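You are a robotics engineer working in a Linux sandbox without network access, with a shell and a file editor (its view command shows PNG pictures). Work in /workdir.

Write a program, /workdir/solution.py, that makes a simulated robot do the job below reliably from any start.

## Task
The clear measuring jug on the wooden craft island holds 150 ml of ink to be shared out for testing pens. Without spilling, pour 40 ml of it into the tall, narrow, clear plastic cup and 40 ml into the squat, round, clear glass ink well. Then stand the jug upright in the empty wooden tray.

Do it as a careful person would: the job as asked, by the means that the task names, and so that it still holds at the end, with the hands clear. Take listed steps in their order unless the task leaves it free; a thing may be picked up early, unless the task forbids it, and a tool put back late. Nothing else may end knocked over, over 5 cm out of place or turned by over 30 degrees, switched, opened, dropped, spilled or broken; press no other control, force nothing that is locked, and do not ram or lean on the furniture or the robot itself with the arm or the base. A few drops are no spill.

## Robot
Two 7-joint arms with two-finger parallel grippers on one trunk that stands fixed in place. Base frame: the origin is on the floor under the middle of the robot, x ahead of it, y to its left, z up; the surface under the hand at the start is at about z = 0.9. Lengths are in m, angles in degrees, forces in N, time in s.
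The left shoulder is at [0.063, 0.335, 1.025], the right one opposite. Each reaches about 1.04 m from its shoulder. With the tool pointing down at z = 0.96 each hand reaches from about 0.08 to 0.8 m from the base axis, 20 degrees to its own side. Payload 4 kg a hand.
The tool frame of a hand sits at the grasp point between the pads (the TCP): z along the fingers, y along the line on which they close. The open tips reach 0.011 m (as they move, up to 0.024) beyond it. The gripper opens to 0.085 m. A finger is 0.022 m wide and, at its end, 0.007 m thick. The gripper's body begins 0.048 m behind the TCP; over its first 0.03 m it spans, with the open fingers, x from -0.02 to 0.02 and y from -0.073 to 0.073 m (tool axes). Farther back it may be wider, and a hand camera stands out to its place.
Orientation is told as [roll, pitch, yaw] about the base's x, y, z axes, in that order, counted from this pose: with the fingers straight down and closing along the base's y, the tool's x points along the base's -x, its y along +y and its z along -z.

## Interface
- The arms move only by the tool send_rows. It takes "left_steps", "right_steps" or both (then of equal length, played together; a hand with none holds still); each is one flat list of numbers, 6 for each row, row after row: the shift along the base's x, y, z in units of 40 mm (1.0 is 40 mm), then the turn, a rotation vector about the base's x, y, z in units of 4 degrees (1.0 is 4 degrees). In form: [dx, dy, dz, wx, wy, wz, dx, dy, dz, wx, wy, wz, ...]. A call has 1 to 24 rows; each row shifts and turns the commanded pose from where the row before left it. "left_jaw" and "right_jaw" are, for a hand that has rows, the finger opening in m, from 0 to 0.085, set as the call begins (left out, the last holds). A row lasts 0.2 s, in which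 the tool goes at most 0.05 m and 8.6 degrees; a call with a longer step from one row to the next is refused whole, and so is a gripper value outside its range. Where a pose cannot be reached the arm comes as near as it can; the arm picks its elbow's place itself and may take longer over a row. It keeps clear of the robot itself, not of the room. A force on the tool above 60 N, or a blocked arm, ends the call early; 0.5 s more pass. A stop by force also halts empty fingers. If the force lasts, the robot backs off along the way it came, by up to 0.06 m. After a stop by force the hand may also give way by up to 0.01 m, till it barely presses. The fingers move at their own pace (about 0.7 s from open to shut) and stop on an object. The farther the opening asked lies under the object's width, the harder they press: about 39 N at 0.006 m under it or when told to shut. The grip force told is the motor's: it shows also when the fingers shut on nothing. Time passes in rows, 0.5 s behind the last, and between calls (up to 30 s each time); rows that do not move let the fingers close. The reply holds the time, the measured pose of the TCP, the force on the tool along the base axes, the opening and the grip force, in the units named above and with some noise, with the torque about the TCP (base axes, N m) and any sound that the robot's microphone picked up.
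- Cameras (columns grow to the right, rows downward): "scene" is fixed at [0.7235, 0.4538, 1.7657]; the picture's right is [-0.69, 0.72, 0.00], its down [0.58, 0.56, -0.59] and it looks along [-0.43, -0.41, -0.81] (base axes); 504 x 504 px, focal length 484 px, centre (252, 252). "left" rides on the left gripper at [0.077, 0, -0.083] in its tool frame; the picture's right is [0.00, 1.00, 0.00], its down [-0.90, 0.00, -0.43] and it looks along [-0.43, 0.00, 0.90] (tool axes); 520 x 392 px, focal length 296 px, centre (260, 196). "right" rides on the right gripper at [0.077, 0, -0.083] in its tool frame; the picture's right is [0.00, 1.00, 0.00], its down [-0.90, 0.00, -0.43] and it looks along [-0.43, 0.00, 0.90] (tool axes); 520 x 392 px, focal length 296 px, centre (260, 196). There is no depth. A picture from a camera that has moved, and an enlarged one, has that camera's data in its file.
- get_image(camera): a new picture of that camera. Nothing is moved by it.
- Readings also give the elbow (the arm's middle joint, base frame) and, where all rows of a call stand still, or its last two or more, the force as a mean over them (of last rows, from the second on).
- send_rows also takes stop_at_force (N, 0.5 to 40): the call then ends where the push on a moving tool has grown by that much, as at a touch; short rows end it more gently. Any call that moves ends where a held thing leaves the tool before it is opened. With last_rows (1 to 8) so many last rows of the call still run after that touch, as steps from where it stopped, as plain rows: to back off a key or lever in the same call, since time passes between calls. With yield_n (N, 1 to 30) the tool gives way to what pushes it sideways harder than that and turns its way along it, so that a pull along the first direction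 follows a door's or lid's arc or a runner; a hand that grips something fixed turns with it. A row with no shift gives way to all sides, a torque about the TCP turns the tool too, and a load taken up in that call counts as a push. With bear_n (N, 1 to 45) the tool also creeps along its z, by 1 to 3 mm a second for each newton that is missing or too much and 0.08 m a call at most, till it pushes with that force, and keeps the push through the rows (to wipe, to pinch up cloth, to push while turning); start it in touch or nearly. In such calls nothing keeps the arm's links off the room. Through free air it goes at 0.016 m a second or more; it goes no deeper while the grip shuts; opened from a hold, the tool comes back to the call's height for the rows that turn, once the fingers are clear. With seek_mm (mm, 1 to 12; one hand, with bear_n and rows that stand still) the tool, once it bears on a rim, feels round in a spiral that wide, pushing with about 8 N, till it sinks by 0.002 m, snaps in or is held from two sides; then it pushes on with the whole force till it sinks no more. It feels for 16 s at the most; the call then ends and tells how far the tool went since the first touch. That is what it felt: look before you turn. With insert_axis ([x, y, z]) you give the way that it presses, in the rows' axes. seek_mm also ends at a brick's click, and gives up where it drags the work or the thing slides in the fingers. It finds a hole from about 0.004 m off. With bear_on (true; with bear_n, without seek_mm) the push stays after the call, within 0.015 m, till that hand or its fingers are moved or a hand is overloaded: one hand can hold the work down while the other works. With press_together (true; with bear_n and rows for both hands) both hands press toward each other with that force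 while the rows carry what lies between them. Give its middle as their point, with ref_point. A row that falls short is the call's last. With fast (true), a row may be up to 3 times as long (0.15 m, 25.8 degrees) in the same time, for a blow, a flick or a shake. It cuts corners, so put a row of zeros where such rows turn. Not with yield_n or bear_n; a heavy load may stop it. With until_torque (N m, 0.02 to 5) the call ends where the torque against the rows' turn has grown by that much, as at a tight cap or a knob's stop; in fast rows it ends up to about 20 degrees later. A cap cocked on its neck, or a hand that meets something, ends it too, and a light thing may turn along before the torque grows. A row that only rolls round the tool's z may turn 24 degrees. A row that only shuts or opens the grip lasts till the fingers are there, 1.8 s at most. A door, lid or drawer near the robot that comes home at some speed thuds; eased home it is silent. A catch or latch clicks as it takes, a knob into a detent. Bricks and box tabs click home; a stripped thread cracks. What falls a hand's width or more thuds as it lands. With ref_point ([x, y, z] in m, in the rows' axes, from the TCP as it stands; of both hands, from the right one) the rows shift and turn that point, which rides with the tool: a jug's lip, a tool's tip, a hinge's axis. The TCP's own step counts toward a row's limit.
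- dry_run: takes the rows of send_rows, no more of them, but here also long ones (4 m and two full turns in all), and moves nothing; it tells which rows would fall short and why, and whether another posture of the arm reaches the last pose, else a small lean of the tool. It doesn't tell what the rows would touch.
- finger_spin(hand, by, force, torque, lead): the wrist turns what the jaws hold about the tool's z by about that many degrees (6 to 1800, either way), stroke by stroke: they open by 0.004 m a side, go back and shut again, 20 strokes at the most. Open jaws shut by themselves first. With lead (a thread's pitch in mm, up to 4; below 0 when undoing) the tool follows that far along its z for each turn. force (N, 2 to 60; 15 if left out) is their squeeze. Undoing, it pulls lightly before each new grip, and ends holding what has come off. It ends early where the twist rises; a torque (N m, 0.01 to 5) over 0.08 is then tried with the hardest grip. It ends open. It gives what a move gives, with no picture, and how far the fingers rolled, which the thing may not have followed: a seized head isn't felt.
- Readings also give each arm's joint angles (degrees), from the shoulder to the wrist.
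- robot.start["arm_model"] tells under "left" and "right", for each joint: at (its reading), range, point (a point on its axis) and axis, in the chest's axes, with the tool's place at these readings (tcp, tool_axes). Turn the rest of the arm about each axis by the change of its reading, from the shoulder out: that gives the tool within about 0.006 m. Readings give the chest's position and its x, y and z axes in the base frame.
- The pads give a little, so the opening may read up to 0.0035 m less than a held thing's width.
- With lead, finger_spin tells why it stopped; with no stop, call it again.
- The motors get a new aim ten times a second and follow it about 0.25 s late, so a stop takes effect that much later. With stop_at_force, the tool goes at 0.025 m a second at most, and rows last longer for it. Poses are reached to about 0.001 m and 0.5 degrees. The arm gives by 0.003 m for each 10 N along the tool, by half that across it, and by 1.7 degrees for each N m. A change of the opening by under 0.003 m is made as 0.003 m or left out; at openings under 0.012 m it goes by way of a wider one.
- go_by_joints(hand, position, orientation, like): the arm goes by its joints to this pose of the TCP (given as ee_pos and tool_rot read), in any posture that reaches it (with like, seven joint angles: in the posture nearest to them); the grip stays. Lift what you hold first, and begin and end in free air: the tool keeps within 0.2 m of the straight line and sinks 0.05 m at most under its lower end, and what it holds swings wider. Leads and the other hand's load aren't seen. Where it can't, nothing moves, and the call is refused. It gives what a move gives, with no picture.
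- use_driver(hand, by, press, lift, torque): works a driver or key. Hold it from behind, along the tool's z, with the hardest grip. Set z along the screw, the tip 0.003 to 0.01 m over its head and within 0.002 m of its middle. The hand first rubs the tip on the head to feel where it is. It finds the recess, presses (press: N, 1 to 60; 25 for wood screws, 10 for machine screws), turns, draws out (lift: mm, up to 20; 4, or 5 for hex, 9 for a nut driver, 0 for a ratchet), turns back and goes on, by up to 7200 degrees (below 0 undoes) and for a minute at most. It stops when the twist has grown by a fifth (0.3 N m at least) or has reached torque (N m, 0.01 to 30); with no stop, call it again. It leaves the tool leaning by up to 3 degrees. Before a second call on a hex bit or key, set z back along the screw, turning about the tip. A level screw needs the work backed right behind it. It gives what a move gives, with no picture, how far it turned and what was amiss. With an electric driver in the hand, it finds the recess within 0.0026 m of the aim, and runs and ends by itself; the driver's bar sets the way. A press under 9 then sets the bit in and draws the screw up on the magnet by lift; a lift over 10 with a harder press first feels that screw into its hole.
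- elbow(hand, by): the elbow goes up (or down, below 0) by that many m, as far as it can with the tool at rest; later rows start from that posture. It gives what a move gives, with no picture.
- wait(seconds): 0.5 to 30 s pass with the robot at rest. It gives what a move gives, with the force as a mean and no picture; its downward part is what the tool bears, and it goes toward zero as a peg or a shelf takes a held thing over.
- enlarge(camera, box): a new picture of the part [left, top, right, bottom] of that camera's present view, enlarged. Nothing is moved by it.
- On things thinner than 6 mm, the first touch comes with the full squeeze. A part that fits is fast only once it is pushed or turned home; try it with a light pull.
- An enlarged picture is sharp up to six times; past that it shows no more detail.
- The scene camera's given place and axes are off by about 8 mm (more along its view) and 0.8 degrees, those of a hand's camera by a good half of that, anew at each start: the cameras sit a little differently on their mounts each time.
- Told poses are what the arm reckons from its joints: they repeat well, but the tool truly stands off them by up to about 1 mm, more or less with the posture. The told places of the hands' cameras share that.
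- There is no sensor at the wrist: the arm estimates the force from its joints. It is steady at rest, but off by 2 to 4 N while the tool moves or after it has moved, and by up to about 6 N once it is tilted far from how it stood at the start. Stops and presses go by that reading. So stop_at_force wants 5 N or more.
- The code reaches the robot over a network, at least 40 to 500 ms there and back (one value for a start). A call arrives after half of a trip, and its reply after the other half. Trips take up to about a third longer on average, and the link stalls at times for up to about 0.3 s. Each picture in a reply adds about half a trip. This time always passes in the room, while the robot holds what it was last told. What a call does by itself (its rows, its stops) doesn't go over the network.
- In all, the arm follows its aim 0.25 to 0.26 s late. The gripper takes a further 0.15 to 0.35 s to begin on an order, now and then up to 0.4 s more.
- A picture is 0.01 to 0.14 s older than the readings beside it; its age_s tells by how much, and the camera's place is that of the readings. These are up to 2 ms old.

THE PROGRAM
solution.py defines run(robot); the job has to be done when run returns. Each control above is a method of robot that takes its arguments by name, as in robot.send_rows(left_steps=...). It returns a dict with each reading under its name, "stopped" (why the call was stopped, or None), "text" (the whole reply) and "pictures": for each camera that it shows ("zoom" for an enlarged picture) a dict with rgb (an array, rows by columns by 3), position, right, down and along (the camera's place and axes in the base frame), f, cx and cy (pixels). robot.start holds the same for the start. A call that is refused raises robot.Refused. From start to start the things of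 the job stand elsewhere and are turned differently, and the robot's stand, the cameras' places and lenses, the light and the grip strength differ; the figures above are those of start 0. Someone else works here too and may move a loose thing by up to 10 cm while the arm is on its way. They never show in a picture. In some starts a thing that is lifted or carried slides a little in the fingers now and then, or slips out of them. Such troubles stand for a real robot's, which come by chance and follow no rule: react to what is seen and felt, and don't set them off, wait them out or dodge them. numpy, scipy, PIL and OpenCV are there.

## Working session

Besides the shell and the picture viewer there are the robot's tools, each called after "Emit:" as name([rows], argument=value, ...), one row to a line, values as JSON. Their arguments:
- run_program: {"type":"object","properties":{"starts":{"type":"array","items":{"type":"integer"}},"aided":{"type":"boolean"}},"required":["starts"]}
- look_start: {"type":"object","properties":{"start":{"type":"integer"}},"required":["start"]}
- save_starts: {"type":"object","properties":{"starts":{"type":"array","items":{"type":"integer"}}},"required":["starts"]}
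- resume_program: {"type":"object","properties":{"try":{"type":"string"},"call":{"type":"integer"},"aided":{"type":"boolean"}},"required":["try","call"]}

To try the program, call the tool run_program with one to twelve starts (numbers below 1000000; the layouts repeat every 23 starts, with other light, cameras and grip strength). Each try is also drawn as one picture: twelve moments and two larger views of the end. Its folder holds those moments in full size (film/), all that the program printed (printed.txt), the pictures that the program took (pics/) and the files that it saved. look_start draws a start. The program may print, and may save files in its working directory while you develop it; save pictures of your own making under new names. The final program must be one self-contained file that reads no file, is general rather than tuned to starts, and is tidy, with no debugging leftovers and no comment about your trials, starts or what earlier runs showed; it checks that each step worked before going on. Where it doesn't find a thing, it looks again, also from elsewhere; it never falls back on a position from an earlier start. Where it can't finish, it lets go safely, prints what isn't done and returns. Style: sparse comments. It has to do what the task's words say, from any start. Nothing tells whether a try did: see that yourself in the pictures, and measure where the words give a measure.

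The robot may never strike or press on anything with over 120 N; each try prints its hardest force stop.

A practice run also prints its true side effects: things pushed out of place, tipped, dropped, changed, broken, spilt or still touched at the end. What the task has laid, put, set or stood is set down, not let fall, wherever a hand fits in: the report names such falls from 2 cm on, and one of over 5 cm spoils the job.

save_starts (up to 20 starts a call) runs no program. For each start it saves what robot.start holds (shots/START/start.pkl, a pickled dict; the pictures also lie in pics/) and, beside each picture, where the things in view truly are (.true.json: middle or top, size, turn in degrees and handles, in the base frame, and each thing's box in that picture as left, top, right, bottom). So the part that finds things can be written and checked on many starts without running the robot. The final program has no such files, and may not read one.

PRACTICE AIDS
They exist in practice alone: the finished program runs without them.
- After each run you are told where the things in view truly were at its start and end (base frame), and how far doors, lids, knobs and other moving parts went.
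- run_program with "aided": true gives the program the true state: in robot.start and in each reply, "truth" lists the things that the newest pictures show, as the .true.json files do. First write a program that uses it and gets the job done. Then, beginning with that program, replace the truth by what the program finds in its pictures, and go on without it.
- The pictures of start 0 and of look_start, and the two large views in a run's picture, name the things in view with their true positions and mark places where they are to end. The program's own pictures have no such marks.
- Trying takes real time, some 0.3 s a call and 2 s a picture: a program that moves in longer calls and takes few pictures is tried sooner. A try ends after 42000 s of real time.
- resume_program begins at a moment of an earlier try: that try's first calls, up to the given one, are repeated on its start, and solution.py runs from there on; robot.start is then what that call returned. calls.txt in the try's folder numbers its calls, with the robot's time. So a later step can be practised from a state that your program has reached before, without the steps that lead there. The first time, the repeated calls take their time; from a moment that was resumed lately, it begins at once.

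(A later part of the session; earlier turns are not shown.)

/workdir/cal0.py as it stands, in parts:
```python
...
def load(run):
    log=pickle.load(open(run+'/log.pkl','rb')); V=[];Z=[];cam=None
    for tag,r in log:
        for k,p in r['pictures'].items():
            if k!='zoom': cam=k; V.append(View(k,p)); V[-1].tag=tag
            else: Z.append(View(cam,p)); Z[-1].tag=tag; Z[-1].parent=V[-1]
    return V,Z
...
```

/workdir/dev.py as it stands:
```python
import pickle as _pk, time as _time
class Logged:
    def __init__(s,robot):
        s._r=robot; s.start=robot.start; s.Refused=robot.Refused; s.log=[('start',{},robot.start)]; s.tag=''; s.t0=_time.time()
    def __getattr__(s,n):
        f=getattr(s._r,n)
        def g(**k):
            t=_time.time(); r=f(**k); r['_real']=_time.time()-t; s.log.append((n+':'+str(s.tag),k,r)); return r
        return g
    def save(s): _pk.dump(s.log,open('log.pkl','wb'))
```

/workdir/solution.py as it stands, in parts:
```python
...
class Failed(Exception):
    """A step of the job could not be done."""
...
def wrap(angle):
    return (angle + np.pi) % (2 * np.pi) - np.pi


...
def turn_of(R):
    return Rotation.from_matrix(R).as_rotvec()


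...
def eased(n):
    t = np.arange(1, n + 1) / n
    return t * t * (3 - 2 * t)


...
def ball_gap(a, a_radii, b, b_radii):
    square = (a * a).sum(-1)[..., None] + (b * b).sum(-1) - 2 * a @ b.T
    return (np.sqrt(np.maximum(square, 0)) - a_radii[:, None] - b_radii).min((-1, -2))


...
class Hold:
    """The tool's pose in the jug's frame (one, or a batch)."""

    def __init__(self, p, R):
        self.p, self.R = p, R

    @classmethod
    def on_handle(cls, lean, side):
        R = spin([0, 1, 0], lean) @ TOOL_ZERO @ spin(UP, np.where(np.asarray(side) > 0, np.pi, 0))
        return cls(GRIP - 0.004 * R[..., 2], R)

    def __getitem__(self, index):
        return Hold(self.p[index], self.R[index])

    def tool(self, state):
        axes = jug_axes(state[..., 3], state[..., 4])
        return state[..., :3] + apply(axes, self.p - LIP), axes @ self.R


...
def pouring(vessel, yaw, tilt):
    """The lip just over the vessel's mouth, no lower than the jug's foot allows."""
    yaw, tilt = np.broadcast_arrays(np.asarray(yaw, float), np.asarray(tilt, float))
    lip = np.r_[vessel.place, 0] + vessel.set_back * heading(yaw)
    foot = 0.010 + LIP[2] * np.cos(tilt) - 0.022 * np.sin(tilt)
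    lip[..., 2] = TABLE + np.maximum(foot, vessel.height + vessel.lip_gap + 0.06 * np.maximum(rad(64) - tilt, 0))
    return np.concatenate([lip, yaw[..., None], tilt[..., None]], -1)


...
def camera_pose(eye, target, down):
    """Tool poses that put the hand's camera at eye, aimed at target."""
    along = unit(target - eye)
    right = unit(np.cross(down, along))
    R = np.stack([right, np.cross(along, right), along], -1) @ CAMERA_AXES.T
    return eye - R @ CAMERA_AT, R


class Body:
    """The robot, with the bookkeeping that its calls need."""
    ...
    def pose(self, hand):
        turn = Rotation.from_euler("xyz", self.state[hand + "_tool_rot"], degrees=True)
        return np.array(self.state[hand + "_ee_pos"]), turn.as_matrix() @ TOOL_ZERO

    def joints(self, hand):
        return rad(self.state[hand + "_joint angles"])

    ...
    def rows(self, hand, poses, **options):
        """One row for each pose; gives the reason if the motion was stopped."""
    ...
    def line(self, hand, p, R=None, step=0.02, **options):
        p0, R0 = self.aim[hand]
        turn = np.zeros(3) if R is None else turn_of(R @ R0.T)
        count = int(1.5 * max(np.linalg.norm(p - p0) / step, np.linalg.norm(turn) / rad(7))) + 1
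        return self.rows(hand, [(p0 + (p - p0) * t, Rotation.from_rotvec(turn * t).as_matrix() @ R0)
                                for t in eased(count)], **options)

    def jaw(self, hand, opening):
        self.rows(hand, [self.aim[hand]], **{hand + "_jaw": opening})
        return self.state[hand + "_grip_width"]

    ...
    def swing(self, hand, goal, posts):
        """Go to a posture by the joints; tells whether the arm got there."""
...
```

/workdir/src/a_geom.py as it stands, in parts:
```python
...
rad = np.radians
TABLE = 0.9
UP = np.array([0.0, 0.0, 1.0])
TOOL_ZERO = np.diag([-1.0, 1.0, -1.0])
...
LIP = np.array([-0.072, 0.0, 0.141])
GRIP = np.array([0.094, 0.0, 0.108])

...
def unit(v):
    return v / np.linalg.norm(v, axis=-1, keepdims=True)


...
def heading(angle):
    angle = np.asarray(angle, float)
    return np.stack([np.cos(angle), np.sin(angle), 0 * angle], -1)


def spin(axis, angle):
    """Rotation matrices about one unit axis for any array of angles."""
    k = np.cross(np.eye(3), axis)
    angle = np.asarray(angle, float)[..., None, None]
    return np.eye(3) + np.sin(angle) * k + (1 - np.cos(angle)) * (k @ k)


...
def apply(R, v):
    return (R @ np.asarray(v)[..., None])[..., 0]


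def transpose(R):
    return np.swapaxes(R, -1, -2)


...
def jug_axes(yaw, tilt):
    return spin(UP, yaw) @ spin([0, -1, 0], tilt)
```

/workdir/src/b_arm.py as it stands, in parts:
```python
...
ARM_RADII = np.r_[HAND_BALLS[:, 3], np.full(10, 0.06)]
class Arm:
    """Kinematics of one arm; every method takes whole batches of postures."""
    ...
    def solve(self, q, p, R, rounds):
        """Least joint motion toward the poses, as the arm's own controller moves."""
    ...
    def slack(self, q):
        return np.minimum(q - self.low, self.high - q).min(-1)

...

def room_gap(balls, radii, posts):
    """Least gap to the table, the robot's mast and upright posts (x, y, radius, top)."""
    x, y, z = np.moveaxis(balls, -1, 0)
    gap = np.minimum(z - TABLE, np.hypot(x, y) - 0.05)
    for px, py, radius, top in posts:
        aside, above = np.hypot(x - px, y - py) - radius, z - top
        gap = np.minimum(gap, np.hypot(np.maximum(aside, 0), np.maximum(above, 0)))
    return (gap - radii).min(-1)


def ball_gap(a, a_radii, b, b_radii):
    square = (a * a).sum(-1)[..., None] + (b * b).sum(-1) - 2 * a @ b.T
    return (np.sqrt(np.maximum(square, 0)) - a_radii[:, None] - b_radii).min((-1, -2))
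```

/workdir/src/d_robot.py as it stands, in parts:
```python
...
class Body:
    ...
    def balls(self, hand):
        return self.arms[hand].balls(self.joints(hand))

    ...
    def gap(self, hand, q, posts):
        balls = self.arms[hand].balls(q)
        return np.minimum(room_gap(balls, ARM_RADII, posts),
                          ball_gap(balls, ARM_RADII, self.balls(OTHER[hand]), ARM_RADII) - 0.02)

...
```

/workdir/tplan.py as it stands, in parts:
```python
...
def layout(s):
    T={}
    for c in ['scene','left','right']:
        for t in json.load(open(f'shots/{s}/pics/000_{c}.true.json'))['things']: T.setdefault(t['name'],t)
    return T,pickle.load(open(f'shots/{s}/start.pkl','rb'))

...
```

View /workdir/tmp/m.png

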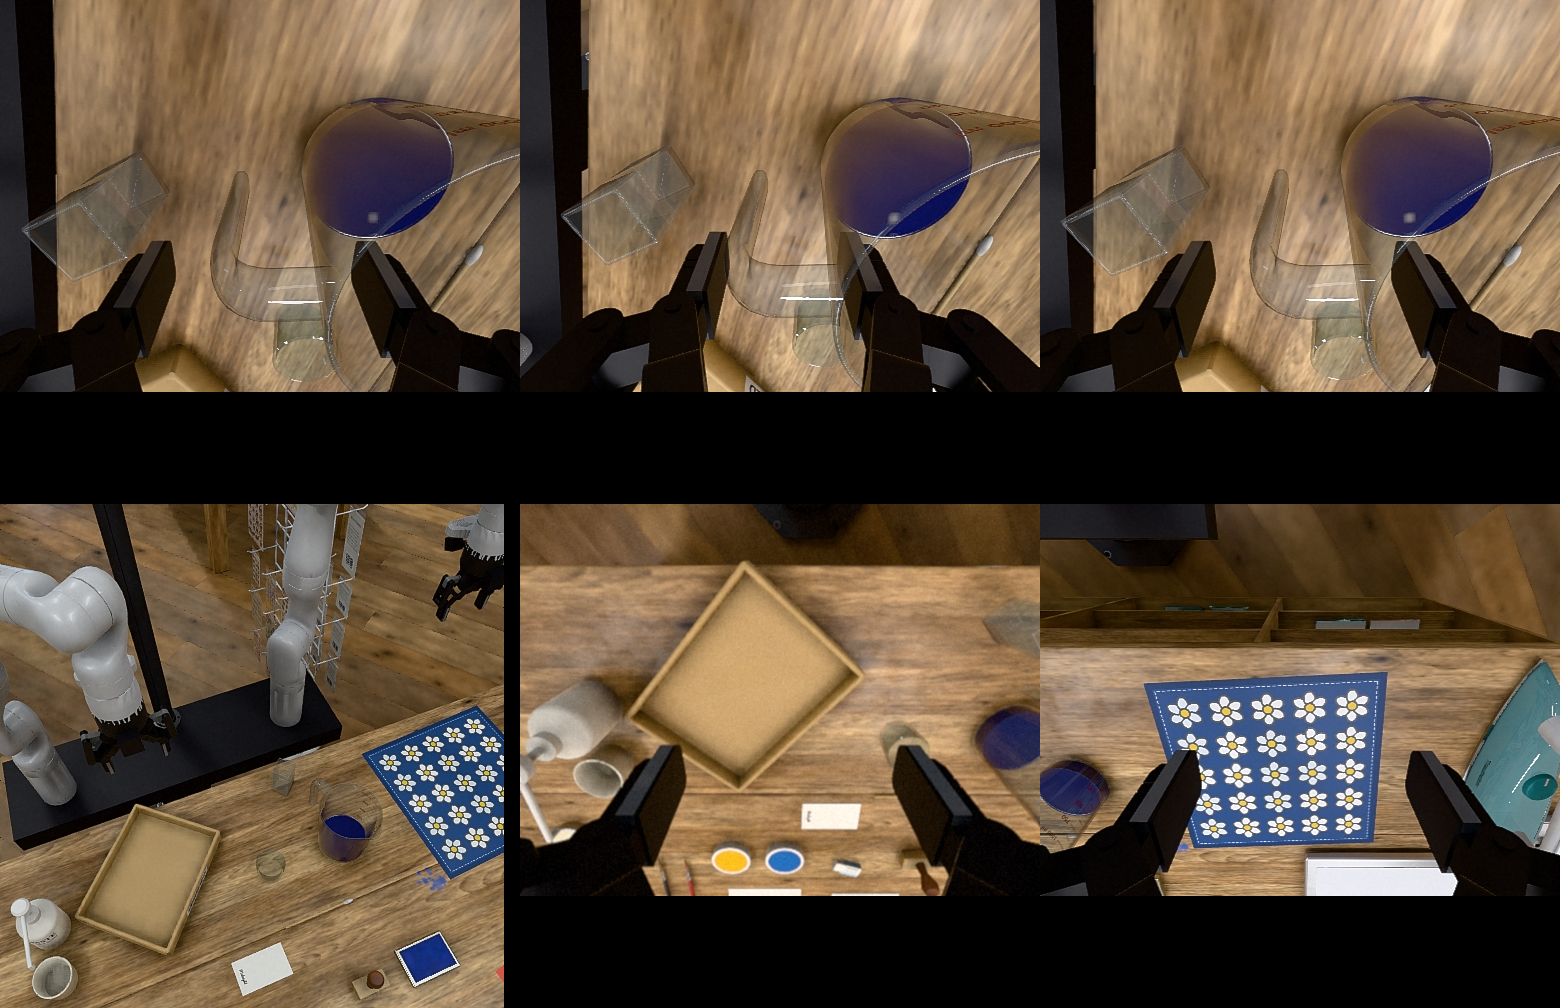

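```bash
cd /workdir && python3 - <<'E'
exec(open('tplan.py').read().split("if __name__")[0])
from collections import Counter
c=Counter()
for s in range(23):
    T,st=layout(s)
    for k in('measuring jug','pen cup','ink well','finished work tray'): c[k,tuple(T[k]['size'])]+=1
    print(s,*[(T[k]['centre'][:2],int(T[k]['yaw'])) for k in('measuring jug','pen cup','ink well','finished work tray')],sep='')
print(c)
names=Counter(k for s in range(23) for k in layout(s)[0]); print(names)
T,st=layout(4)
for k,t in T.items(): print(k,t['centre'],t.get('size'),t.get('foot_top_z'))
E
```

```text
0([0.447, 0.284], 126)([0.523, 0.05], 6)([0.325, 0.09], 130)([0.369, -0.186], -3)
1([0.593, 0.257], -85)([0.387, 0.183], -120)([0.573, -0.069], -24)([0.484, -0.22], 0)
2([0.491, 0.344], -84)([0.324, -0.164], -149)([0.377, 0.07], 2)([0.48, -0.307], 0)
3([0.452, 0.29], -137)([0.424, 0.073], -96)([0.631, -0.134], -28)([0.53, -0.34], 0)
4([0.514, 0.24], -164)([0.36, 0.182], -48)([0.533, 0.078], 112)([0.454, -0.15], 138)
5([0.571, 0.282], 24)([0.453, 0.078], 53)([0.45, -0.01], 59)([0.544, -0.215], -175)
6([0.416, 0.281], 17)([0.535, 0.158], 176)([0.427, 0.127], -173)([0.445, -0.083], -109)
7([0.517, 0.251], 121)([0.449, 0.044], -160)([0.597, 0.088], -72)([0.528, -0.176], -48)
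8([0.503, 0.285], 89)([0.406, 0.109], 153)([0.526, 0.129], -138)([0.387, -0.098], 160)
9([0.587, 0.308], 179)([0.575, 0.015], 102)([0.572, 0.152], 42)([0.543, -0.213], 168)
10([0.413, 0.205], -78)([0.486, -0.152], 167)([0.343, -0.081], 93)([0.43, -0.305], 0)
11([0.449, 0.201], -150)([0.288, -0.033], 144)([0.453, -0.056], -21)([0.465, -0.261], 7)
12([0.493, 0.234], 124)([0.586, 0.076], -16)([0.398, -0.036], -133)([0.461, -0.275], -85)
13([0.537, 0.186], 13)([0.447, 0.054], -29)([0.576, -0.136], 67)([0.521, -0.318], -180)
14([0.404, 0.3], -171)([0.493, 0.167], 47)([0.556, 0.042], -133)([0.39, -0.149], -5)
15([0.418, 0.211], 11)([0.477, 0.092], -108)([0.596, -0.061], 143)([0.401, -0.236], -100)
16([0.492, 0.275], -97)([0.275, 0.001], 70)([0.368, 0.105], 100)([0.369, -0.22], 0)
17([0.508, 0.142], 140)([0.48, -0.001], -95)([0.33, 0.121], 67)([0.42, -0.22], 0)
18([0.446, 0.232], 149)([0.625, 0.18], 97)([0.377, -0.001], -121)([0.554, -0.121], 100)
19([0.385, 0.212], -36)([0.331, 0.051], -107)([0.557, 0.066], 106)([0.477, -0.17], 28)
20([0.399, 0.254], 109)([0.35, 0.045], -149)([0.435, 0.034], -28)([0.415, -0.17], 0)
21([0.401, 0.13], 163)([0.569, 0.058], -158)([0.569, -0.067], 53)([0.417, -0.285], -175)
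22([0.472, 0.193], -107)([0.292, 0.084], -178)([0.455, 0.017], 165)([0.418, -0.231], -111)
Counter({('measuring jug', (0.173, 0.12, 0.145)): 23, ('pen cup', (0.04, 0.04, 0.085)): 23, ('ink well', (0.06, 0.058, 0.045)): 23, ('finished work tray', (0.26, 0.2, 0.035)): 23})
Counter({'measuring jug': 23, 'pen cup': 23, 'ink well': 23, 'finished work tray': 23, 'paste pump': 19, 'paste dispenser': 19, 'ink swab': 11, 'paste pot': 9, 'swatch card': 7, 'wrapping cloth': 3, 'blue paint cake': 2, 'yellow paint cake': 2, 'cordless iron heat dial': 1, 'art eraser': 1})
measuring jug [0.514, 0.24, 0.972] [0.173, 0.12, 0.145] [0.9, 1.045]
pen cup [0.36, 0.182, 0.942] [0.04, 0.04, 0.085] [0.9, 0.985]
ink well [0.533, 0.078, 0.923] [0.06, 0.058, 0.045] [0.9, 0.945]
finished work tray [0.454, -0.15, 0.917] [0.26, 0.2, 0.035] [0.9, 0.935]
paste pump [0.499, -0.363, 1.044] None None
paste dispenser [0.48, -0.363, 0.956] [0.076, 0.076, 0.112] [0.9, 1.012]
wrapping cloth [0.51, 0.57, 0.9] None None
cordless iron heat dial [0.465, 0.93, 0.979] None None
paste pot [0.58, -0.363, 0.923] [0.07, 0.068, 0.045] [0.9, 0.945]
```

```bash
cd /workdir && python3 - <<'E'
s=open('src/a_geom.py').read()
s=s.replace("GRIP = np.array([0.094, 0.0, 0.108])","GRIP = np.array([0.0755, 0.0, 0.127])  # one finger inside the wall, the other behind the handle")
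open('src/a_geom.py','w').write(s)
E
cat > src/c_plan.py <<'E'
# ---------------------------------------------------------------- planning
# A jug state is [x, y, z, yaw, tilt], with x, y, z the place of its lip.

READY_TILT = rad(50)
CARRY_HEIGHT = 0.115
RING = heading(np.arange(12) * np.pi / 6)
JUG_SKIN = np.concatenate([RING * (0.05 + 0.066 * z) + UP * z for z in np.linspace(0, 0.145, 5)]
                          + [[LIP, [0.1, 0, 0.03], [0.1, 0, 0.08]]])
JUG_BALLS = np.array([[0, 0, 0.03], [0, 0, 0.075], [0, 0, 0.12]])
JUG_RADII = np.array([0.06, 0.06, 0.07])


class Hold:
    """The tool's pose in the jug's frame (one, or a batch)."""

    def __init__(self, p, R):
        self.p, self.R = p, R

    def __getitem__(self, index):
        return Hold(self.p[index], self.R[index])

    def tool(self, state):
        axes = jug_axes(state[..., 3], state[..., 4])
        return state[..., :3] + apply(axes, self.p - LIP), axes @ self.R


HOLDS = Hold(np.array([GRIP, GRIP]), TOOL_ZERO @ spin(UP, [np.pi / 2, -np.pi / 2]))


def jug_points(state, points):
    return state[..., None, :3] + (points - LIP) @ transpose(jug_axes(state[..., 3], state[..., 4]))


def standing(foot, yaw):
    yaw = np.asarray(yaw, float)[..., None]
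    return np.concatenate([foot + apply(jug_axes(yaw[..., 0], 0), LIP), yaw, 0 * yaw], -1)


def pouring(vessel, yaw, tilt):
    """The lip just over the vessel's mouth, no lower than the jug's foot allows."""
    yaw, tilt = np.broadcast_arrays(np.asarray(yaw, float), np.asarray(tilt, float))
    lip = vessel.place + vessel.set_back * heading(yaw)
    foot = 0.010 + LIP[2] * np.cos(tilt) - 0.022 * np.sin(tilt)
    lip[..., 2] = TABLE + np.maximum(foot, vessel.height + vessel.lip_gap + 0.06 * np.maximum(rad(64) - tilt, 0))
    return np.concatenate([lip, yaw[..., None], tilt[..., None]], -1)


def smooth(x):
    x = np.clip(x, 0, 1)
    return x * x * (3 - 2 * x)


def raised(states):
    """The states lifted until the jug passes over everything."""
    lowest = jug_points(states, JUG_SKIN[:12])[..., 2].min(-1)
    return states + np.maximum(TABLE + CARRY_HEIGHT - lowest, 0)[..., None] * np.eye(5)[2]


def carry(arm, hold, a, b, pull, count):
    """Paths (batch, step, state) from a up and over to above b, the wrist bowed toward the shoulder by pull."""
    def wrist(state):
        p, R = hold.tool(state)
        return p - 0.31 * R[..., 2]

    share = np.linspace(0, 1, count + 1)[1:, None, None]
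    top_a, top_b, over = raised(a), raised(b), smooth((share - 0.2) / 0.8)
    path = top_a * (1 - over) + top_b * over
    goal = wrist(top_a) * (1 - over) + wrist(top_b) * over
    goal += pull[:, None] * 4 * over * (1 - over) * unit((arm.points[1] - goal) * [1, 1, 0])
    path[..., :2] += (goal - wrist(path))[..., :2]
    return np.swapaxes(raised(path) + (a - top_a) * (1 - smooth(share / 0.3)), 0, 1)


def jug_gap(states, posts):
    return post_gap(jug_points(states, JUG_SKIN), posts).min(-1)


def strain(arm, q, posts):
    """Above 0 near a joint limit or an obstacle; above 1 too near."""
    return np.maximum((rad(16) - arm.slack(q)) / rad(11), (0.035 - room_gap(arm.balls(q), posts)) / 0.025)


def follow(arm, q, hold, path, posts):
    """Run jug paths through the arm; gives the postures (batch, step, joint) and the worst strain."""
    postures, worst = [], np.zeros(len(q))
    for k in range(path.shape[1]):
        before = q
        q, miss = arm.solve(q, *hold.tool(path[:, k]), 3)
        worst = np.maximum.reduce([worst, strain(arm, q, posts), miss / 0.002 - 0.3,
                                   np.abs(q - before).max(1) / 0.6 - 0.5])
        postures.append(q)
    return np.stack(postures, 1), worst


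class Leg:
    """One carry: its start posture and hold, its path and postures, and how many goals lie open from it."""

    def __init__(self, q, hold, start, end, pull, path, postures):
        self.q, self.hold, self.start, self.end, self.pull = q, hold, start, end, pull
        self.path, self.postures = path, postures
        self.reach, self.cost = 0, np.inf


def plan(arm, q, hold, state, goals, posts):
    """Beam search through the goals from a batch of starts; gives the first legs, the best first."""
    legs, origin, cost = [], None, np.maximum(strain(arm, q, posts), 0) * 2
    for depth, goal in enumerate(goals):
        turns = rad(np.arange(-240, 241, 20 if depth else 10))
        i, turn, pull = (g.ravel() for g in np.meshgrid(np.arange(len(q)), turns, [0, 0.12]))
        visit, fault = goal.visit(arm, state[i, 3] + turn, posts)
        p, R = hold[i].tool(visit[:, 0])
        keep = (fault < 1) & (np.linalg.norm(p - 0.31 * R[..., 2] - arm.points[1], axis=1) < 0.735)
        if not keep.any():
            break
        i, turn, pull, visit, fault = i[keep], turn[keep], pull[keep], visit[keep], fault[keep]
        path = np.concatenate([carry(arm, hold[i], state[i], visit[:, 0], pull, 14), visit], 1)
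        postures, worst = follow(arm, q[i], hold[i], path, posts)
        worst = np.maximum(worst, fault)
        total = cost[i] + 2 * worst + 0.25 * np.abs(turn) + pull
        order = np.argsort(total)
        order = order[worst[order] < 1]
        kind = np.c_[np.round(visit[:, 0, 3] / 0.3), np.round(postures[:, -1, 6] / 1.5), hold[i].R[:, 0, 1]]
        best = order[np.sort(np.unique(kind[order], axis=0, return_index=True)[1])][:28]
        if not len(best):
            break
        if depth == 0:
            legs = [Leg(q[i[k]], hold[i[k]], state[i[k]], visit[k, 0], pull[k], path[k], postures[k]) for k in best]
        origin = origin[i[best]] if depth else np.arange(len(best))
        q, hold, state, cost = postures[best, -1], hold[i[best]], visit[best, -1], total[best]
        for k, c in reversed(list(zip(origin, cost))):
            legs[k].reach, legs[k].cost = depth + 1, c
    return sorted(legs, key=lambda leg: (-leg.reach, leg.cost))


def plan_grasp(arm, foot, yaw, goals, posts):
    start = standing(foot, yaw)
    which, q = arm.postures(*HOLDS.tool(start))
    if not len(q):
        return []
    worst = follow(arm, q, HOLDS[which], np.tile(start + 0.07 * np.eye(5)[2], (len(q), 1, 1)), posts)[1]
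    keep = np.flatnonzero((worst < 1) & (strain(arm, q, posts) < 1))
    if not len(keep):
        return []
    return plan(arm, q[keep], HOLDS[which[keep]], np.tile(start, (len(keep), 1)), goals, posts)
E
python3 - <<'E'
s=open('/workdir/src/b_arm.py').read()
a=s.index("def room_gap"); b=s.index("def ball_gap")
s=s[:a]+'''def post_gap(points, posts):
    """Distance of the points from the nearest upright post (x, y, radius, top)."""
    x, y, z = np.moveaxis(points, -1, 0)
    gap = np.ones(x.shape)
    for px, py, radius, top in posts:
        gap = np.minimum(gap, np.hypot(np.maximum(np.hypot(x - px, y - py) - radius, 0), np.maximum(z - top, 0)))
    return gap


def room_gap(balls, posts):
    """Least gap between an arm and the table, the robot's mast or the posts."""
    gap = np.minimum(balls[..., 2] - TABLE, post_gap(balls, [(0, 0, 0.05, 2.0), *posts]))
    return (gap - ARM_RADII).min(-1)


'''+s[b:]
open('/workdir/src/b_arm.py','w').write(s)
s=open('/workdir/src/d_robot.py').read()
s=s.replace("room_gap(balls, ARM_RADII, posts)","room_gap(balls, posts)")
open('/workdir/src/d_robot.py','w').write(s)
E
cat > things_tmp.py <<'E'
class Vessel:
    set_back, lip_gap = 0.004, 0.009
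    def __init__(s,p,yaw=0): s.place=np.r_[p[:2],TABLE]; s.yaw=yaw
    def posts(s): return [(*s.place[:2],s.radius,TABLE+s.height)]
    def visit(s,arm,yaw,posts):
        states=pouring(s,yaw[:,None],np.r_[READY_TILT,rad([62,72,s.last_tilt]),READY_TILT])
        others=[p for p in posts if p not in s.posts()]
        return states,(0.035-jug_gap(states,others).min(1))/0.025
class Cup(Vessel): height,radius,last_tilt=.085,.029,76
class Well(Vessel): height,radius,last_tilt=.045,.03,80
class Tray:
    def __init__(s,p,yaw): s.place=np.r_[p[:2],TABLE]; s.yaw=yaw
    def posts(s):
        return [(*(s.place+spin(UP,s.yaw)@[x,y,0])[:2],.04,TABLE+.035) for x in np.linspace(-.1,.1,5) for y in np.linspace(-.07,.07,4)]
    def visit(s,arm,yaw,posts):
        axes=spin(UP,s.yaw); home=(arm.points[1]-s.place)*[1,1,0]
        want=axes.T@unit(home)*max(np.linalg.norm(home)-.58,0)
        handle=.09*heading(yaw-s.yaw); room=np.array([.12,.09,1])-.012
        foot=np.clip(want-.25*handle,-room-np.minimum(-.053,handle-.015),room-np.maximum(.053,handle+.015))
        states=standing(s.place+foot@axes.T+.011*UP,yaw)[:,None]
        return states,(0.035-jug_gap(states,[p for p in posts if p not in s.posts()]).min(1))/0.025
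E
cat > tplan.py <<'E'
import json,pickle,time
for f in('src/a_geom','src/b_arm','src/c_plan','things_tmp'): exec(open(f'{f}.py').read())
def layout(s):
    T={}
    for c in ['scene','left','right']:
        for t in json.load(open(f'shots/{s}/pics/000_{c}.true.json'))['things']: T.setdefault(t['name'],t)
    return T,pickle.load(open(f'shots/{s}/start.pkl','rb'))
if __name__=='__main__':
  for s in range(23):
    T,st=layout(s); t0=time.time()
    cup,well,tray=[C(T[k]['centre'],rad(T[k]['yaw'])) for C,k in((Cup,'pen cup'),(Well,'ink well'),(Tray,'finished work tray'))]
    yaw=rad(T['measuring jug']['yaw']); J=np.array(T['measuring jug']['centre'])-.0135*heading(yaw); J[2]=TABLE
    posts=cup.posts()+well.posts()+tray.posts(); out=[]
    for h in('left','right'):
        L=plan_grasp(Arm(st,h),J,yaw,[cup,well,tray],posts)
        out.append((L[0].reach,round(L[0].cost,1),sum(l.reach==L[0].reach for l in L),round(np.degrees(L[0].end[3]-yaw))) if L else None)
    print(s,round(np.degrees(yaw)),out,round(time.time()-t0,1))
E
python3 tplan.py | sed 's/np.float64//g'
```

```text
0 126 [(3, (3.7), 5, -80), None] 1.4
1 -85 [(2, (2.2), 4, 130), None] 1.4
2 -84 [(2, (0.5), 8, -50), None] 1.1
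3 -137 [(1, (0.1), 11, 10), None] 0.9
4 -164 [(3, (3.9), 2, -170), None] 1.6
5 24 [(2, (2.6), 6, -150), None] 1.8
6 17 [(3, (2.9), 4, 50), None] 1.5
7 121 [(2, (1.5), 5, -60), None] 0.9
8 89 [(3, (0.6), 2, -30), None] 0.7
9 179 [(2, (2.2), 7, -150), None] 1.3
10 -78 [(2, (2.2), 3, 100), None] 1.3
11 -150 [(1, (0.1), 10, 0), None] 1.8
12 124 [(2, (1.9), 8, -90), None] 1.4
13 13 [(2, (2.5), 2, 10), None] 1.7
14 -171 [(3, (4.2), 3, -160), None] 0.8
15 11 [(3, (3.7), 5, -120), None] 1.7
16 -97 [(3, (4.7), 1, -50), None] 0.9
17 140 [(3, (6.1), 1, -120), None] 1.3
18 149 [(3, (5.1), 4, -210), None] 1.5
19 -36 [(2, (1.8), 8, 70), None] 2.0
20 109 [(3, (3.1), 3, -70), None] 0.7
21 163 [(2, (2.9), 2, -150), (3, (3.5), 2, -50)] 1.5
22 -107 [(1, (0.1), 11, -30), None] 2.4
```

```bash
cd /workdir && cat > tmp/dbg1.py <<'E'
exec(open('tplan.py').read().split("if __name__")[0])
import sys
np.set_printoptions(linewidth=200,suppress=True,precision=2)
for s in map(int,sys.argv[1:]):
    T,st=layout(s)
    cup,well,tray=[C(T[k]['centre'],rad(T[k]['yaw'])) for C,k in((Cup,'pen cup'),(Well,'ink well'),(Tray,'finished work tray'))]
    yaw=rad(T['measuring jug']['yaw']); J=np.array(T['measuring jug']['centre'])-.0135*heading(yaw); J[2]=TABLE
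    posts=cup.posts()+well.posts()+tray.posts(); arm=Arm(st,'left')
    L=plan_grasp(arm,J,yaw,[cup],posts)
    print(s,[(round(np.degrees(l.end[3])),np.degrees(l.postures[-1]).round().astype(int).tolist()) for l in L])
    y=rad(np.arange(-180,180,20))
    for g in(cup,well,tray):
        v,f=g.visit(arm,y,posts); out=[]
        for k in range(len(y)):
            H=HOLDS; w,q=arm.postures(*H.tool(v[k,0]))
            if not len(q): out.append('%d:-'%round(np.degrees(y[k]))); continue
            pth=np.tile(np.concatenate([raised(v[k,:1]),v[k]]),(len(q),1,1))
            _,c=follow(arm,q,H[w],pth,posts); _,c2=follow(arm,q,H[w],pth[:,1:],posts)
            out.append('%d:%.1f/%.1f/%.1f'%(round(np.degrees(y[k])),max(f[k],0),min(9,c.min()),min(9,c2.min())))
        print('  ',type(g).__name__,*out)
E
python3 tmp/dbg1.py 11 22 3 7
```

```text
11 [(-150, [1, 41, -75, 86, -10, 73, -6]), (-140, [18, 22, -32, 91, -40, 76, 14]), (-170, [10, 42, -67, 78, -11, 90, 8]), (-120, [-8, 30, -73, 98, -21, 49, -15]), (-110, [-9, 25, -71, 102, -26, 42, -18]), (-150, [43, 22, 2, 88, -47, 92, -153]), (-140, [57, 19, 23, 93, -55, 89, -154]), (-170, [22, 32, -37, 79, -27, 96, -156]), (-120, [84, 18, 58, 101, 114, -83, 21]), (-110, [88, 15, 58, 105, 113, -72, 14])]
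   Cup -180:0.0/0.6/0.6 -160:0.0/0.0/0.0 -140:0.0/0.0/0.0 -120:0.0/0.2/0.2 -100:0.4/0.3/0.3 -80:0.9/0.6/0.6 -60:0.9/1.3/1.3 -40:0.7/2.5/1.5 -20:1.2/2.7/2.7 0:1.2/3.6/3.6 20:1.0/1.6/1.6 40:0.0/1.4/1.4 60:0.0/3.8/3.8 80:0.0/9.0/9.0 100:- 120:- 140:- 160:0.0/9.0/9.0
   Well -180:- -160:1.4/9.0/9.0 -140:1.4/0.0/0.0 -120:1.4/0.1/0.1 -100:1.4/0.3/0.3 -80:1.4/0.6/0.6 -60:1.4/2.3/2.2 -40:1.4/3.7/3.8 -20:1.4/2.2/2.2 0:0.0/0.8/0.8 20:0.0/0.3/0.3 40:0.0/0.0/0.0 60:0.0/1.0/0.7 80:0.0/9.0/9.0 100:- 120:- 140:- 160:-
   Tray -180:0.0/9.0/0.9 -160:- -140:- -120:- -100:- -80:- -60:- -40:- -20:- 0:- 20:- 40:- 60:- 80:- 100:0.0/9.0/0.5 120:0.0/9.0/0.0 140:0.0/9.0/0.0 160:0.0/9.0/0.0
22 [(-137, [-5, 14, -38, 103, -40, 83, 25]), (-127, [-12, 11, -43, 106, -43, 77, 20]), (-147, [0, 16, -34, 99, -37, 90, 29]), (-167, [-15, 41, -83, 93, -8, 90, 9]), (-107, [-44, 13, -80, 112, -43, 57, 5]), (-97, [104, -10, 71, 118, 133, -51, 1]), (-87, [-45, -8, -63, 118, -64, 61, 9]), (-147, [154, -25, 109, 102, 154, -82, 18]), (-87, [107, -17, 64, 121, 144, -36, -18]), (-137, [147, -23, 104, 105, 152, -75, 13]), (-117, [65, 5, 44, 111, 126, -80, 24])]
   Cup -180:0.0/0.7/0.7 -160:0.0/0.0/0.0 -140:0.0/0.0/0.0 -120:0.0/0.1/0.1 -100:0.0/0.3/0.4 -80:0.0/1.0/1.0 -60:0.0/9.0/9.0 -40:1.0/9.0/9.0 -20:1.0/1.3/1.3 0:1.0/1.9/1.9 20:0.0/3.3/3.3 40:0.0/1.5/1.5 60:0.0/1.6/1.6 80:0.0/1.9/1.9 100:0.0/3.8/3.8 120:- 140:- 160:0.0/9.0/9.0
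   Well -180:- -160:0.6/4.6/4.5 -140:1.4/0.1/0.0 -120:1.4/0.1/0.1 -100:1.4/0.3/0.3 -80:1.4/0.3/0.3 -60:1.4/1.7/1.9 -40:0.8/6.7/6.6 -20:0.0/2.5/2.3 0:0.0/3.7/3.6 20:0.0/0.5/0.4 40:0.0/0.1/0.1 60:0.0/0.4/0.4 80:0.0/1.2/1.1 100:0.0/9.0/9.0 120:- 140:- 160:-
   Tray -180:0.0/9.0/0.0 -160:0.0/9.0/0.0 -140:0.0/9.0/0.0 -120:0.0/9.0/0.7 -100:- -80:- -60:- -40:- -20:- 0:- 20:0.0/9.0/0.6 40:0.0/9.0/0.0 60:0.0/9.0/0.0 80:0.0/1.3/0.0 100:0.0/0.9/0.0 120:0.0/0.9/0.0 140:0.0/1.2/0.0 160:0.0/3.9/0.0
3 [(-127, [-19, 42, -73, 83, -10, 73, -6]), (-137, [-14, 41, -65, 79, -14, 83, 4]), (-107, [-25, 35, -71, 92, -16, 57, -13]), (-147, [-11, 44, -66, 75, -10, 91, 7]), (-87, [-27, 26, -67, 99, -24, 41, -20]), (-77, [78, 19, 75, 106, -73, 70, 9]), (-137, [11, 27, -14, 80, -39, 95, -154]), (-127, [24, 24, 6, 85, -49, 93, -153]), (-147, [2, 33, -34, 75, -28, 97, -157]), (-107, [52, 22, 47, 94, -64, 89, -156]), (-37, [-8, 8, -48, 110, 19, 16, -105])]
   Cup -180:0.0/9.0/9.0 -160:0.0/1.1/1.1 -140:0.0/0.0/0.0 -120:0.0/0.0/0.0 -100:0.0/0.2/0.2 -80:0.0/0.2/0.2 -60:0.0/0.6/0.6 -40:0.0/2.8/2.8 -20:0.0/1.4/1.4 0:0.0/1.8/1.8 20:0.0/0.4/0.4 40:0.0/0.1/0.1 60:0.0/0.6/0.6 80:0.0/0.8/0.8 100:0.0/9.0/9.0 120:- 140:- 160:-
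   Well -180:- -160:- -140:- -120:- -100:1.4/9.0/1.4 -80:1.4/9.0/0.6 -60:1.4/2.1/2.1 -40:0.2/4.8/4.8 -20:0.0/2.6/2.6 0:0.0/9.0/2.9 20:0.0/9.0/1.0 40:- 60:- 80:- 100:- 120:- 140:- 160:-
   Tray -180:- -160:- -140:- -120:- -100:- -80:- -60:- -40:- -20:- 0:- 20:- 40:- 60:- 80:- 100:- 120:- 140:- 160:-
7 [(61, [59, 30, 14, 75, 40, 93, -21]), (51, [46, 27, -8, 79, 51, 91, -22]), (61, [55, 30, 8, 75, 43, 94, 158]), (81, [77, 45, 65, 66, 9, 99, -8]), (51, [43, 28, -13, 79, 53, 92, 157]), (-119, [-10, 74, -119, 80, -134, -81, 125]), (-119, [-14, 68, -109, 80, 36, 75, 133]), (-119, [-10, 74, -119, 80, 46, 81, 125]), (-119, [-14, 67, -109, 80, -145, -74, 134])]
   Cup -180:- -160:0.0/1.5/1.5 -140:0.0/0.0/0.0 -120:0.9/0.0/0.0 -100:1.4/0.1/0.2 -80:1.4/0.2/0.2 -60:1.4/0.7/0.7 -40:1.4/1.0/1.0 -20:0.6/0.9/0.9 0:1.4/0.7/0.7 20:1.4/0.3/0.3 40:1.1/0.1/0.1 60:0.0/0.1/0.1 80:0.0/1.1/1.1 100:0.0/9.0/9.0 120:- 140:- 160:-
   Well -180:- -160:- -140:1.4/9.0/9.0 -120:1.4/0.5/0.0 -100:1.4/0.1/0.1 -80:1.3/0.2/0.2 -60:0.0/0.7/0.7 -40:0.0/2.2/2.3 -20:0.0/3.5/3.5 0:0.0/2.1/2.1 20:0.0/0.7/0.7 40:0.0/0.3/0.3 60:0.0/0.1/0.0 80:0.0/9.0/0.8 100:- 120:- 140:- 160:-
   Tray -180:0.0/9.0/0.0 -160:0.0/9.0/0.0 -140:0.0/9.0/0.0 -120:- -100:- -80:- -60:- -40:- -20:- 0:- 20:- 40:0.0/9.0/0.1 60:0.0/9.0/0.0 80:0.0/9.0/0.0 100:0.0/9.0/0.0 120:0.0/9.0/0.0 140:0.0/9.0/0.0 160:0.0/9.0/0.0
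```

```bash
cd /workdir && python3 - <<'E'
s=open('src/c_plan.py').read()
a=s.index("def raised"); b=s.index("def jug_gap")
s=s[:a]+'''def raised(states, height):
    """The states lifted until the whole jug is that high above the table."""
    lowest = jug_points(states, JUG_SKIN[:12])[..., 2].min(-1)
    return states + np.maximum(TABLE + height - lowest, 0)[..., None] * LIFT


def carry(arm, hold, a, b, hover, style, count):
    """Paths (batch, step, state) from a up and over to above b.

    A style tells how far the wrist bows toward the shoulder and whether the jug rides upright."""
    def wrist(state):
        p, R = hold.tool(state)
        return p - 0.31 * R[..., 2]

    share = np.linspace(0, 1, count + 1)[1:, None, None]
    top_a, top_b, over = raised(a, CARRY_HEIGHT), raised(b, hover), smooth((share - 0.15) / 0.85)
    pull, upright = style.T[:, :, None]
    path = top_a * (1 - over) + top_b * over
    path[..., 4:] *= 1 - upright * smooth(np.minimum(share - 0.1, 1 - share) / 0.35)
    path = raised(path - LIFT, (CARRY_HEIGHT + (hover - CARRY_HEIGHT) * smooth(1.6 * over - 0.6))[..., 0])
    goal = wrist(top_a) * (1 - over) + wrist(top_b) * over
    goal += pull * 4 * over * (1 - over) * unit((arm.points[1] - goal) * [1, 1, 0])
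    path[..., :2] += (goal - wrist(path))[..., :2]
    return np.swapaxes(path + (a - top_a) * (1 - smooth(share / 0.25)), 0, 1)


'''+s[b:]
s=s.replace("CARRY_HEIGHT = 0.115\n","CARRY_HEIGHT = 0.11\nCARRY_STYLES = np.array([[0, 0], [0.12, 0], [0.06, 1]])\nLIFT = np.eye(5)[2]\n")
s=s.replace("0.07 * np.eye(5)[2]","0.07 * LIFT")
s=s.replace("""i, turn, pull = (g.ravel() for g in np.meshgrid(np.arange(len(q)), turns, [0, 0.12]))""","""i, turn, style = (g.ravel() for g in np.meshgrid(range(len(q)), turns, range(len(CARRY_STYLES))))""")
s=s.replace("i, turn, pull, visit, fault = i[keep], turn[keep], pull[keep], visit[keep], fault[keep]","i, turn, style, visit, fault = i[keep], turn[keep], CARRY_STYLES[style[keep]], visit[keep], fault[keep]")
s=s.replace("path = np.concatenate([carry(arm, hold[i], state[i], visit[:, 0], pull, 14), visit], 1)","""path = carry(arm, hold[i], state[i], visit[:, 0], goal.hover, style, 16)
        fault = np.maximum(fault, (0.02 - jug_gap(path[:, 3:], posts).min(1)) / 0.006)
        path = np.concatenate([path, visit], 1)""")
s=s.replace("+ pull\n","+ style @ [1, 0.3]\n").replace("pull[k], path[k]","style[k], path[k]").replace("start, end, pull,","start, end, style,").replace("self.pull = q, hold, start, end, pull","self.style = q, hold, start, end, style")
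open('src/c_plan.py','w').write(s)
s=open('things_tmp.py').read()
s=s.replace("set_back, lip_gap = 0.004, 0.009","set_back, lip_gap, hover = 0.004, 0.009, CARRY_HEIGHT").replace("class Tray:\n","class Tray:\n    hover=.055\n")
open('things_tmp.py','w').write(s)
E
python3 tplan.py | sed 's/np.float64//g'
```

```text
0 126 [(3, (2.3), 4, -80), None] 4.3
1 -85 [(3, (4.0), 2, 130), None] 3.7
2 -84 [(2, (0.5), 10, -50), None] 2.9
3 -137 [(1, (0.0), 18, 10), None] 2.4
4 -164 [(3, (1.5), 5, -130), None] 4.7
5 24 [(2, (2.2), 8, -150), None] 4.8
6 17 [(3, (2.3), 4, 50), None] 3.4
7 121 [(3, (3.2), 4, -60), None] 2.2
8 89 [(3, (0.4), 2, -30), None] 1.5
9 179 [(2, (2.0), 7, 230), None] 3.1
10 -78 [(2, (2.2), 2, 100), (3, (4.3), 2, -220)] 3.0
11 -150 [(2, (3.7), 1, 0), (3, (3.2), 2, -120)] 4.7
12 124 [(3, (4.7), 3, 150), None] 3.3
13 13 [(2, (2.4), 2, 10), None] 4.1
14 -171 [(3, (1.2), 4, -130), None] 1.9
15 11 [(3, (2.2), 8, -100), None] 4.4
16 -97 [(3, (3.2), 1, -50), None] 2.2
17 140 [(3, (3.5), 5, -120), None] 3.2
18 149 [(3, (2.9), 5, 120), None] 3.8
19 -36 [(3, (2.4), 8, 70), None] 4.8
20 109 [(3, (1.7), 3, -70), None] 1.5
21 163 [(2, (2.3), 2, -130), (3, (2.5), 2, 180)] 3.5
22 -107 [(1, (0.1), 10, -30), None] 5.3
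```

```bash
cd /workdir && cat > exp_common.py <<'E'
import os
def proj(p,X):
    d=np.asarray(X)-p['position']; z=d@p['along']
    return np.stack([p['cx']+p['f']*(d@p['right'])/z,p['cy']+p['f']*(d@p['down'])/z],-1)
def zoomat(r,h,pic,X,half):
    u=proj(pic,X); w=pic['f']*half/((X-pic['position'])@pic['along']); hh=w*392/520
    return r.enlarge(camera=h,box=[int(x) for x in(max(0,u[0]-w),max(0,u[1]-hh),min(520,u[0]+w),min(392,u[1]+hh))])
def side_view(b,hand,X,azs,els,ds,posts,avoid=None):
    az,el,d,ro=[g.ravel() for g in np.meshgrid(azs,els,ds,rad([0,50,-50]))]
    eye=X+d[:,None]*(heading(az)*np.cos(el)[:,None]+UP*np.sin(el)[:,None])
    down=UP*np.cos(ro)[:,None]+heading(az+np.pi/2)*np.sin(ro)[:,None]
    arm=b.arms[hand]; w,q=arm.postures(*camera_pose(eye,X,down),also=b.joints(hand))
    ok=(b.gap(hand,q,posts)>.02)&(arm.slack(q)>rad(4)); w,q=w[ok],q[ok]
    if avoid is not None: ok=ball_gap(arm.balls(q),ARM_RADII,*avoid)>.03; w,q=w[ok],q[ok]
    for k in np.argsort(np.abs(q-b.joints(hand)).max(1)*.3+np.abs(el[w]-els[0])*5+d[w]*3+np.abs(ro[w])*.7+np.abs(np.cos(az[w]-azs[0]+np.pi/2))*2)[:6]:
        if b.swing(hand,q[k],posts): return az[w[k]]
    raise Failed('view')
def things(truth,T):
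    for t in truth: T[t['name']]=t
    return [C(T[k]['centre'],rad(T[k]['yaw'])) for C,k in((Cup,'pen cup'),(Well,'ink well'),(Tray,'finished work tray'))]
def ride(b,hand,leg,hover):
    n=14
    while True:
        st=carry(b.arms[hand],leg.hold[None],leg.start[None],leg.end[None],hover,leg.style[None],n)[0]
        p,R=leg.hold.tool(np.vstack([leg.start,st]))
        if np.linalg.norm(np.diff(p,axis=0),axis=1).max()<.042 and np.linalg.norm(turn_of(R[1:]@transpose(R[:-1])),axis=1).max()<rad(8.2): break
        n+=2
    return b.rows(hand,list(zip(p[1:],R[1:])))
def sweep(arm,leg):
    return np.concatenate([arm.balls(leg.postures),jug_points(leg.path,JUG_BALLS)],1).reshape(-1,3),np.tile(np.r_[ARM_RADII,JUG_RADII],len(leg.path))
def lipnow(b,H,hand='left'):
    p,R=b.pose(hand); A=R@H.R.T
    return (p+A@(LIP-H.p)).round(4),np.degrees(np.arccos(A[2,2])).round(2)
class Rig:
    def __init__(s,robot,order):
        s.r=r=Logged(robot); s.b=b=Body(r); s.T={}; s.n=int(os.getcwd().split('start')[-1]); s.order=order
        s.look(robot.start['truth']); s.arm=b.arms['left']; s.held=None
    def look(s,truth):
        s.all=things(truth,s.T); s.posts=sum([t.posts() for t in s.all],[])+[(.47,-.45,.12,1.07)]
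        j=s.T['measuring jug']; s.yaw=rad(j['yaw']); s.J=np.array(j['centre'])-.0135*heading(s.yaw); s.J[2]=TABLE
    def go(s,k,**opt):
        r,b=s.r,s.b; goals=[s.all[i] for i in s.order[k:]]; v=goals[0]; v.__dict__.update(opt)
        jp=[(*s.J[:2],.075,1.045),(*(s.J+.09*heading(s.yaw))[:2],.015,1.04)] if s.held is None else []
        leg=(plan_grasp(s.arm,s.J,s.yaw,goals,s.posts) if s.held is None else plan(s.arm,b.joints('left')[None],s.H[None],s.held[None],goals,s.posts))[0]
        s.H=H=leg.hold; s.y=leg.end[3]; s.v=v
        if s.held is None:
            p,R=H.tool(leg.start); pre,_=s.arm.solve(leg.q[None],(p+.07*UP)[None],R[None],6)
            assert b.swing('left',pre[0],s.posts+jp)
        s.X=v.place+UP*v.height*.7
        az=side_view(b,'right',s.X,s.y+rad([90,70,110,130,-70,-90,-110,-130]),rad([18,26,34]),[.25,.33],s.posts+jp+([(*s.held[:2],.16,1.15)] if s.held is not None else []),sweep(s.arm,leg))
        r.tag='empty%d'%k; s.pic=r.get_image(camera='right')['pictures']['right']; old=[t.place for t in s.all]+[s.J]
        s.look(s.zoom('empty%d'%k,.07)['truth']+r.get_image(camera='scene')['truth'])
        if max(np.linalg.norm(a-c) for a,c in list(zip(old,[t.place for t in s.all]+[s.J]))[:4 if s.held is None else 3])>.004: print('moved'); return s.go(k,**opt)
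        if s.held is None:
            b.line('left',p,R); print('grip',b.jaw('left',0.0),b.state['left_grip_force']); r.tag='shut'; r.get_image(camera='left')
        st=ride(b,'left',leg,v.hover); s.look(r.get_image(camera='right')['truth']); s.held=leg.path[15]
        if np.linalg.norm(s.all[s.order[k]].place-v.place)>.004: print('moved late'); return s.go(k,**opt)
        b.line('left',*H.tool(leg.end),step=.025); s.held=leg.end
        print('ready',st,b.state['time_s'],'yaw',round(np.degrees(s.y)),'rel',round(np.degrees(s.y-v.yaw))%90,'view',round(np.degrees(wrap(az-s.y))),'real',round(_time.time()-r.t0))
    def zoom(s,tag,half=.07):
        s.r.tag=tag; return zoomat(s.r,'right',s.pic,s.X,half)
    def tilt(s,angles):
        s.r.tag='tilt'; s.b.rows('left',[s.H.tool(pouring(s.v,s.y,rad(a))) for a in angles])
def ramp(a,b,n): return list(a+(b-a)*eased(n))
E
cat > exp4.py <<'E'
def run(robot):
    n=int(os.getcwd().split('start')[-1]); k=n//23
    lin=lambda a,b,m:list(np.linspace(a,b,m+1)[1:])
    V={0:(0,{},[ramp(50,71.5,10)],10),
       1:(0,{},[ramp(50,74,10)+[74]*2+ramp(74,50,7)],0),
       2:(0,{},[ramp(50,63,6)+lin(63,71.5,20)+ramp(71.5,50,7)],0),
       3:(0,dict(lip_gap=.002,set_back=.004),[ramp(50,71.5,10)],10),
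       4:(0,dict(lip_gap=.004,set_back=.010),[ramp(50,63,6)+lin(63,72.5,10)+ramp(72.5,50,7)],0),
       5:(1,{},[ramp(50,71.5,10)],10),
       6:(1,dict(set_back=.012),[ramp(50,63,6)+lin(63,71.5,20)+ramp(71.5,50,7)],0),
       7:(0,dict(lip_gap=.004,set_back=-.002),[ramp(50,63,6)+lin(63,72.5,10)+ramp(72.5,50,7)],0)}[k]
    g=Rig(robot,[V[0]]); r=g.r
    try:
        g.go(0,**V[1]); print(g.zoom('ready',.1)['truth'][0])
        for seq in V[2]: g.tilt(seq)
        if V[3]:
            print(lipnow(g.b,g.H),g.v.place)
            for i in range(V[3]): t=g.zoom('flow%d'%i)['truth']
            print(t[0]); r.get_image(camera='left')
            g.tilt(ramp(71.5,50,7))
        for i in range(3): g.zoom('after%d'%i)
        print(g.b.state['time_s'])
        r.wait(seconds=1); g.zoom('calm'); r.get_image(camera='left'); r.get_image(camera='right')
        print('real',round(_time.time()-r.t0))
    finally: r.save()
E
cat src/*.py things_tmp.py dev.py exp_common.py exp4.py > solution.py
```

```text
(no output)
```

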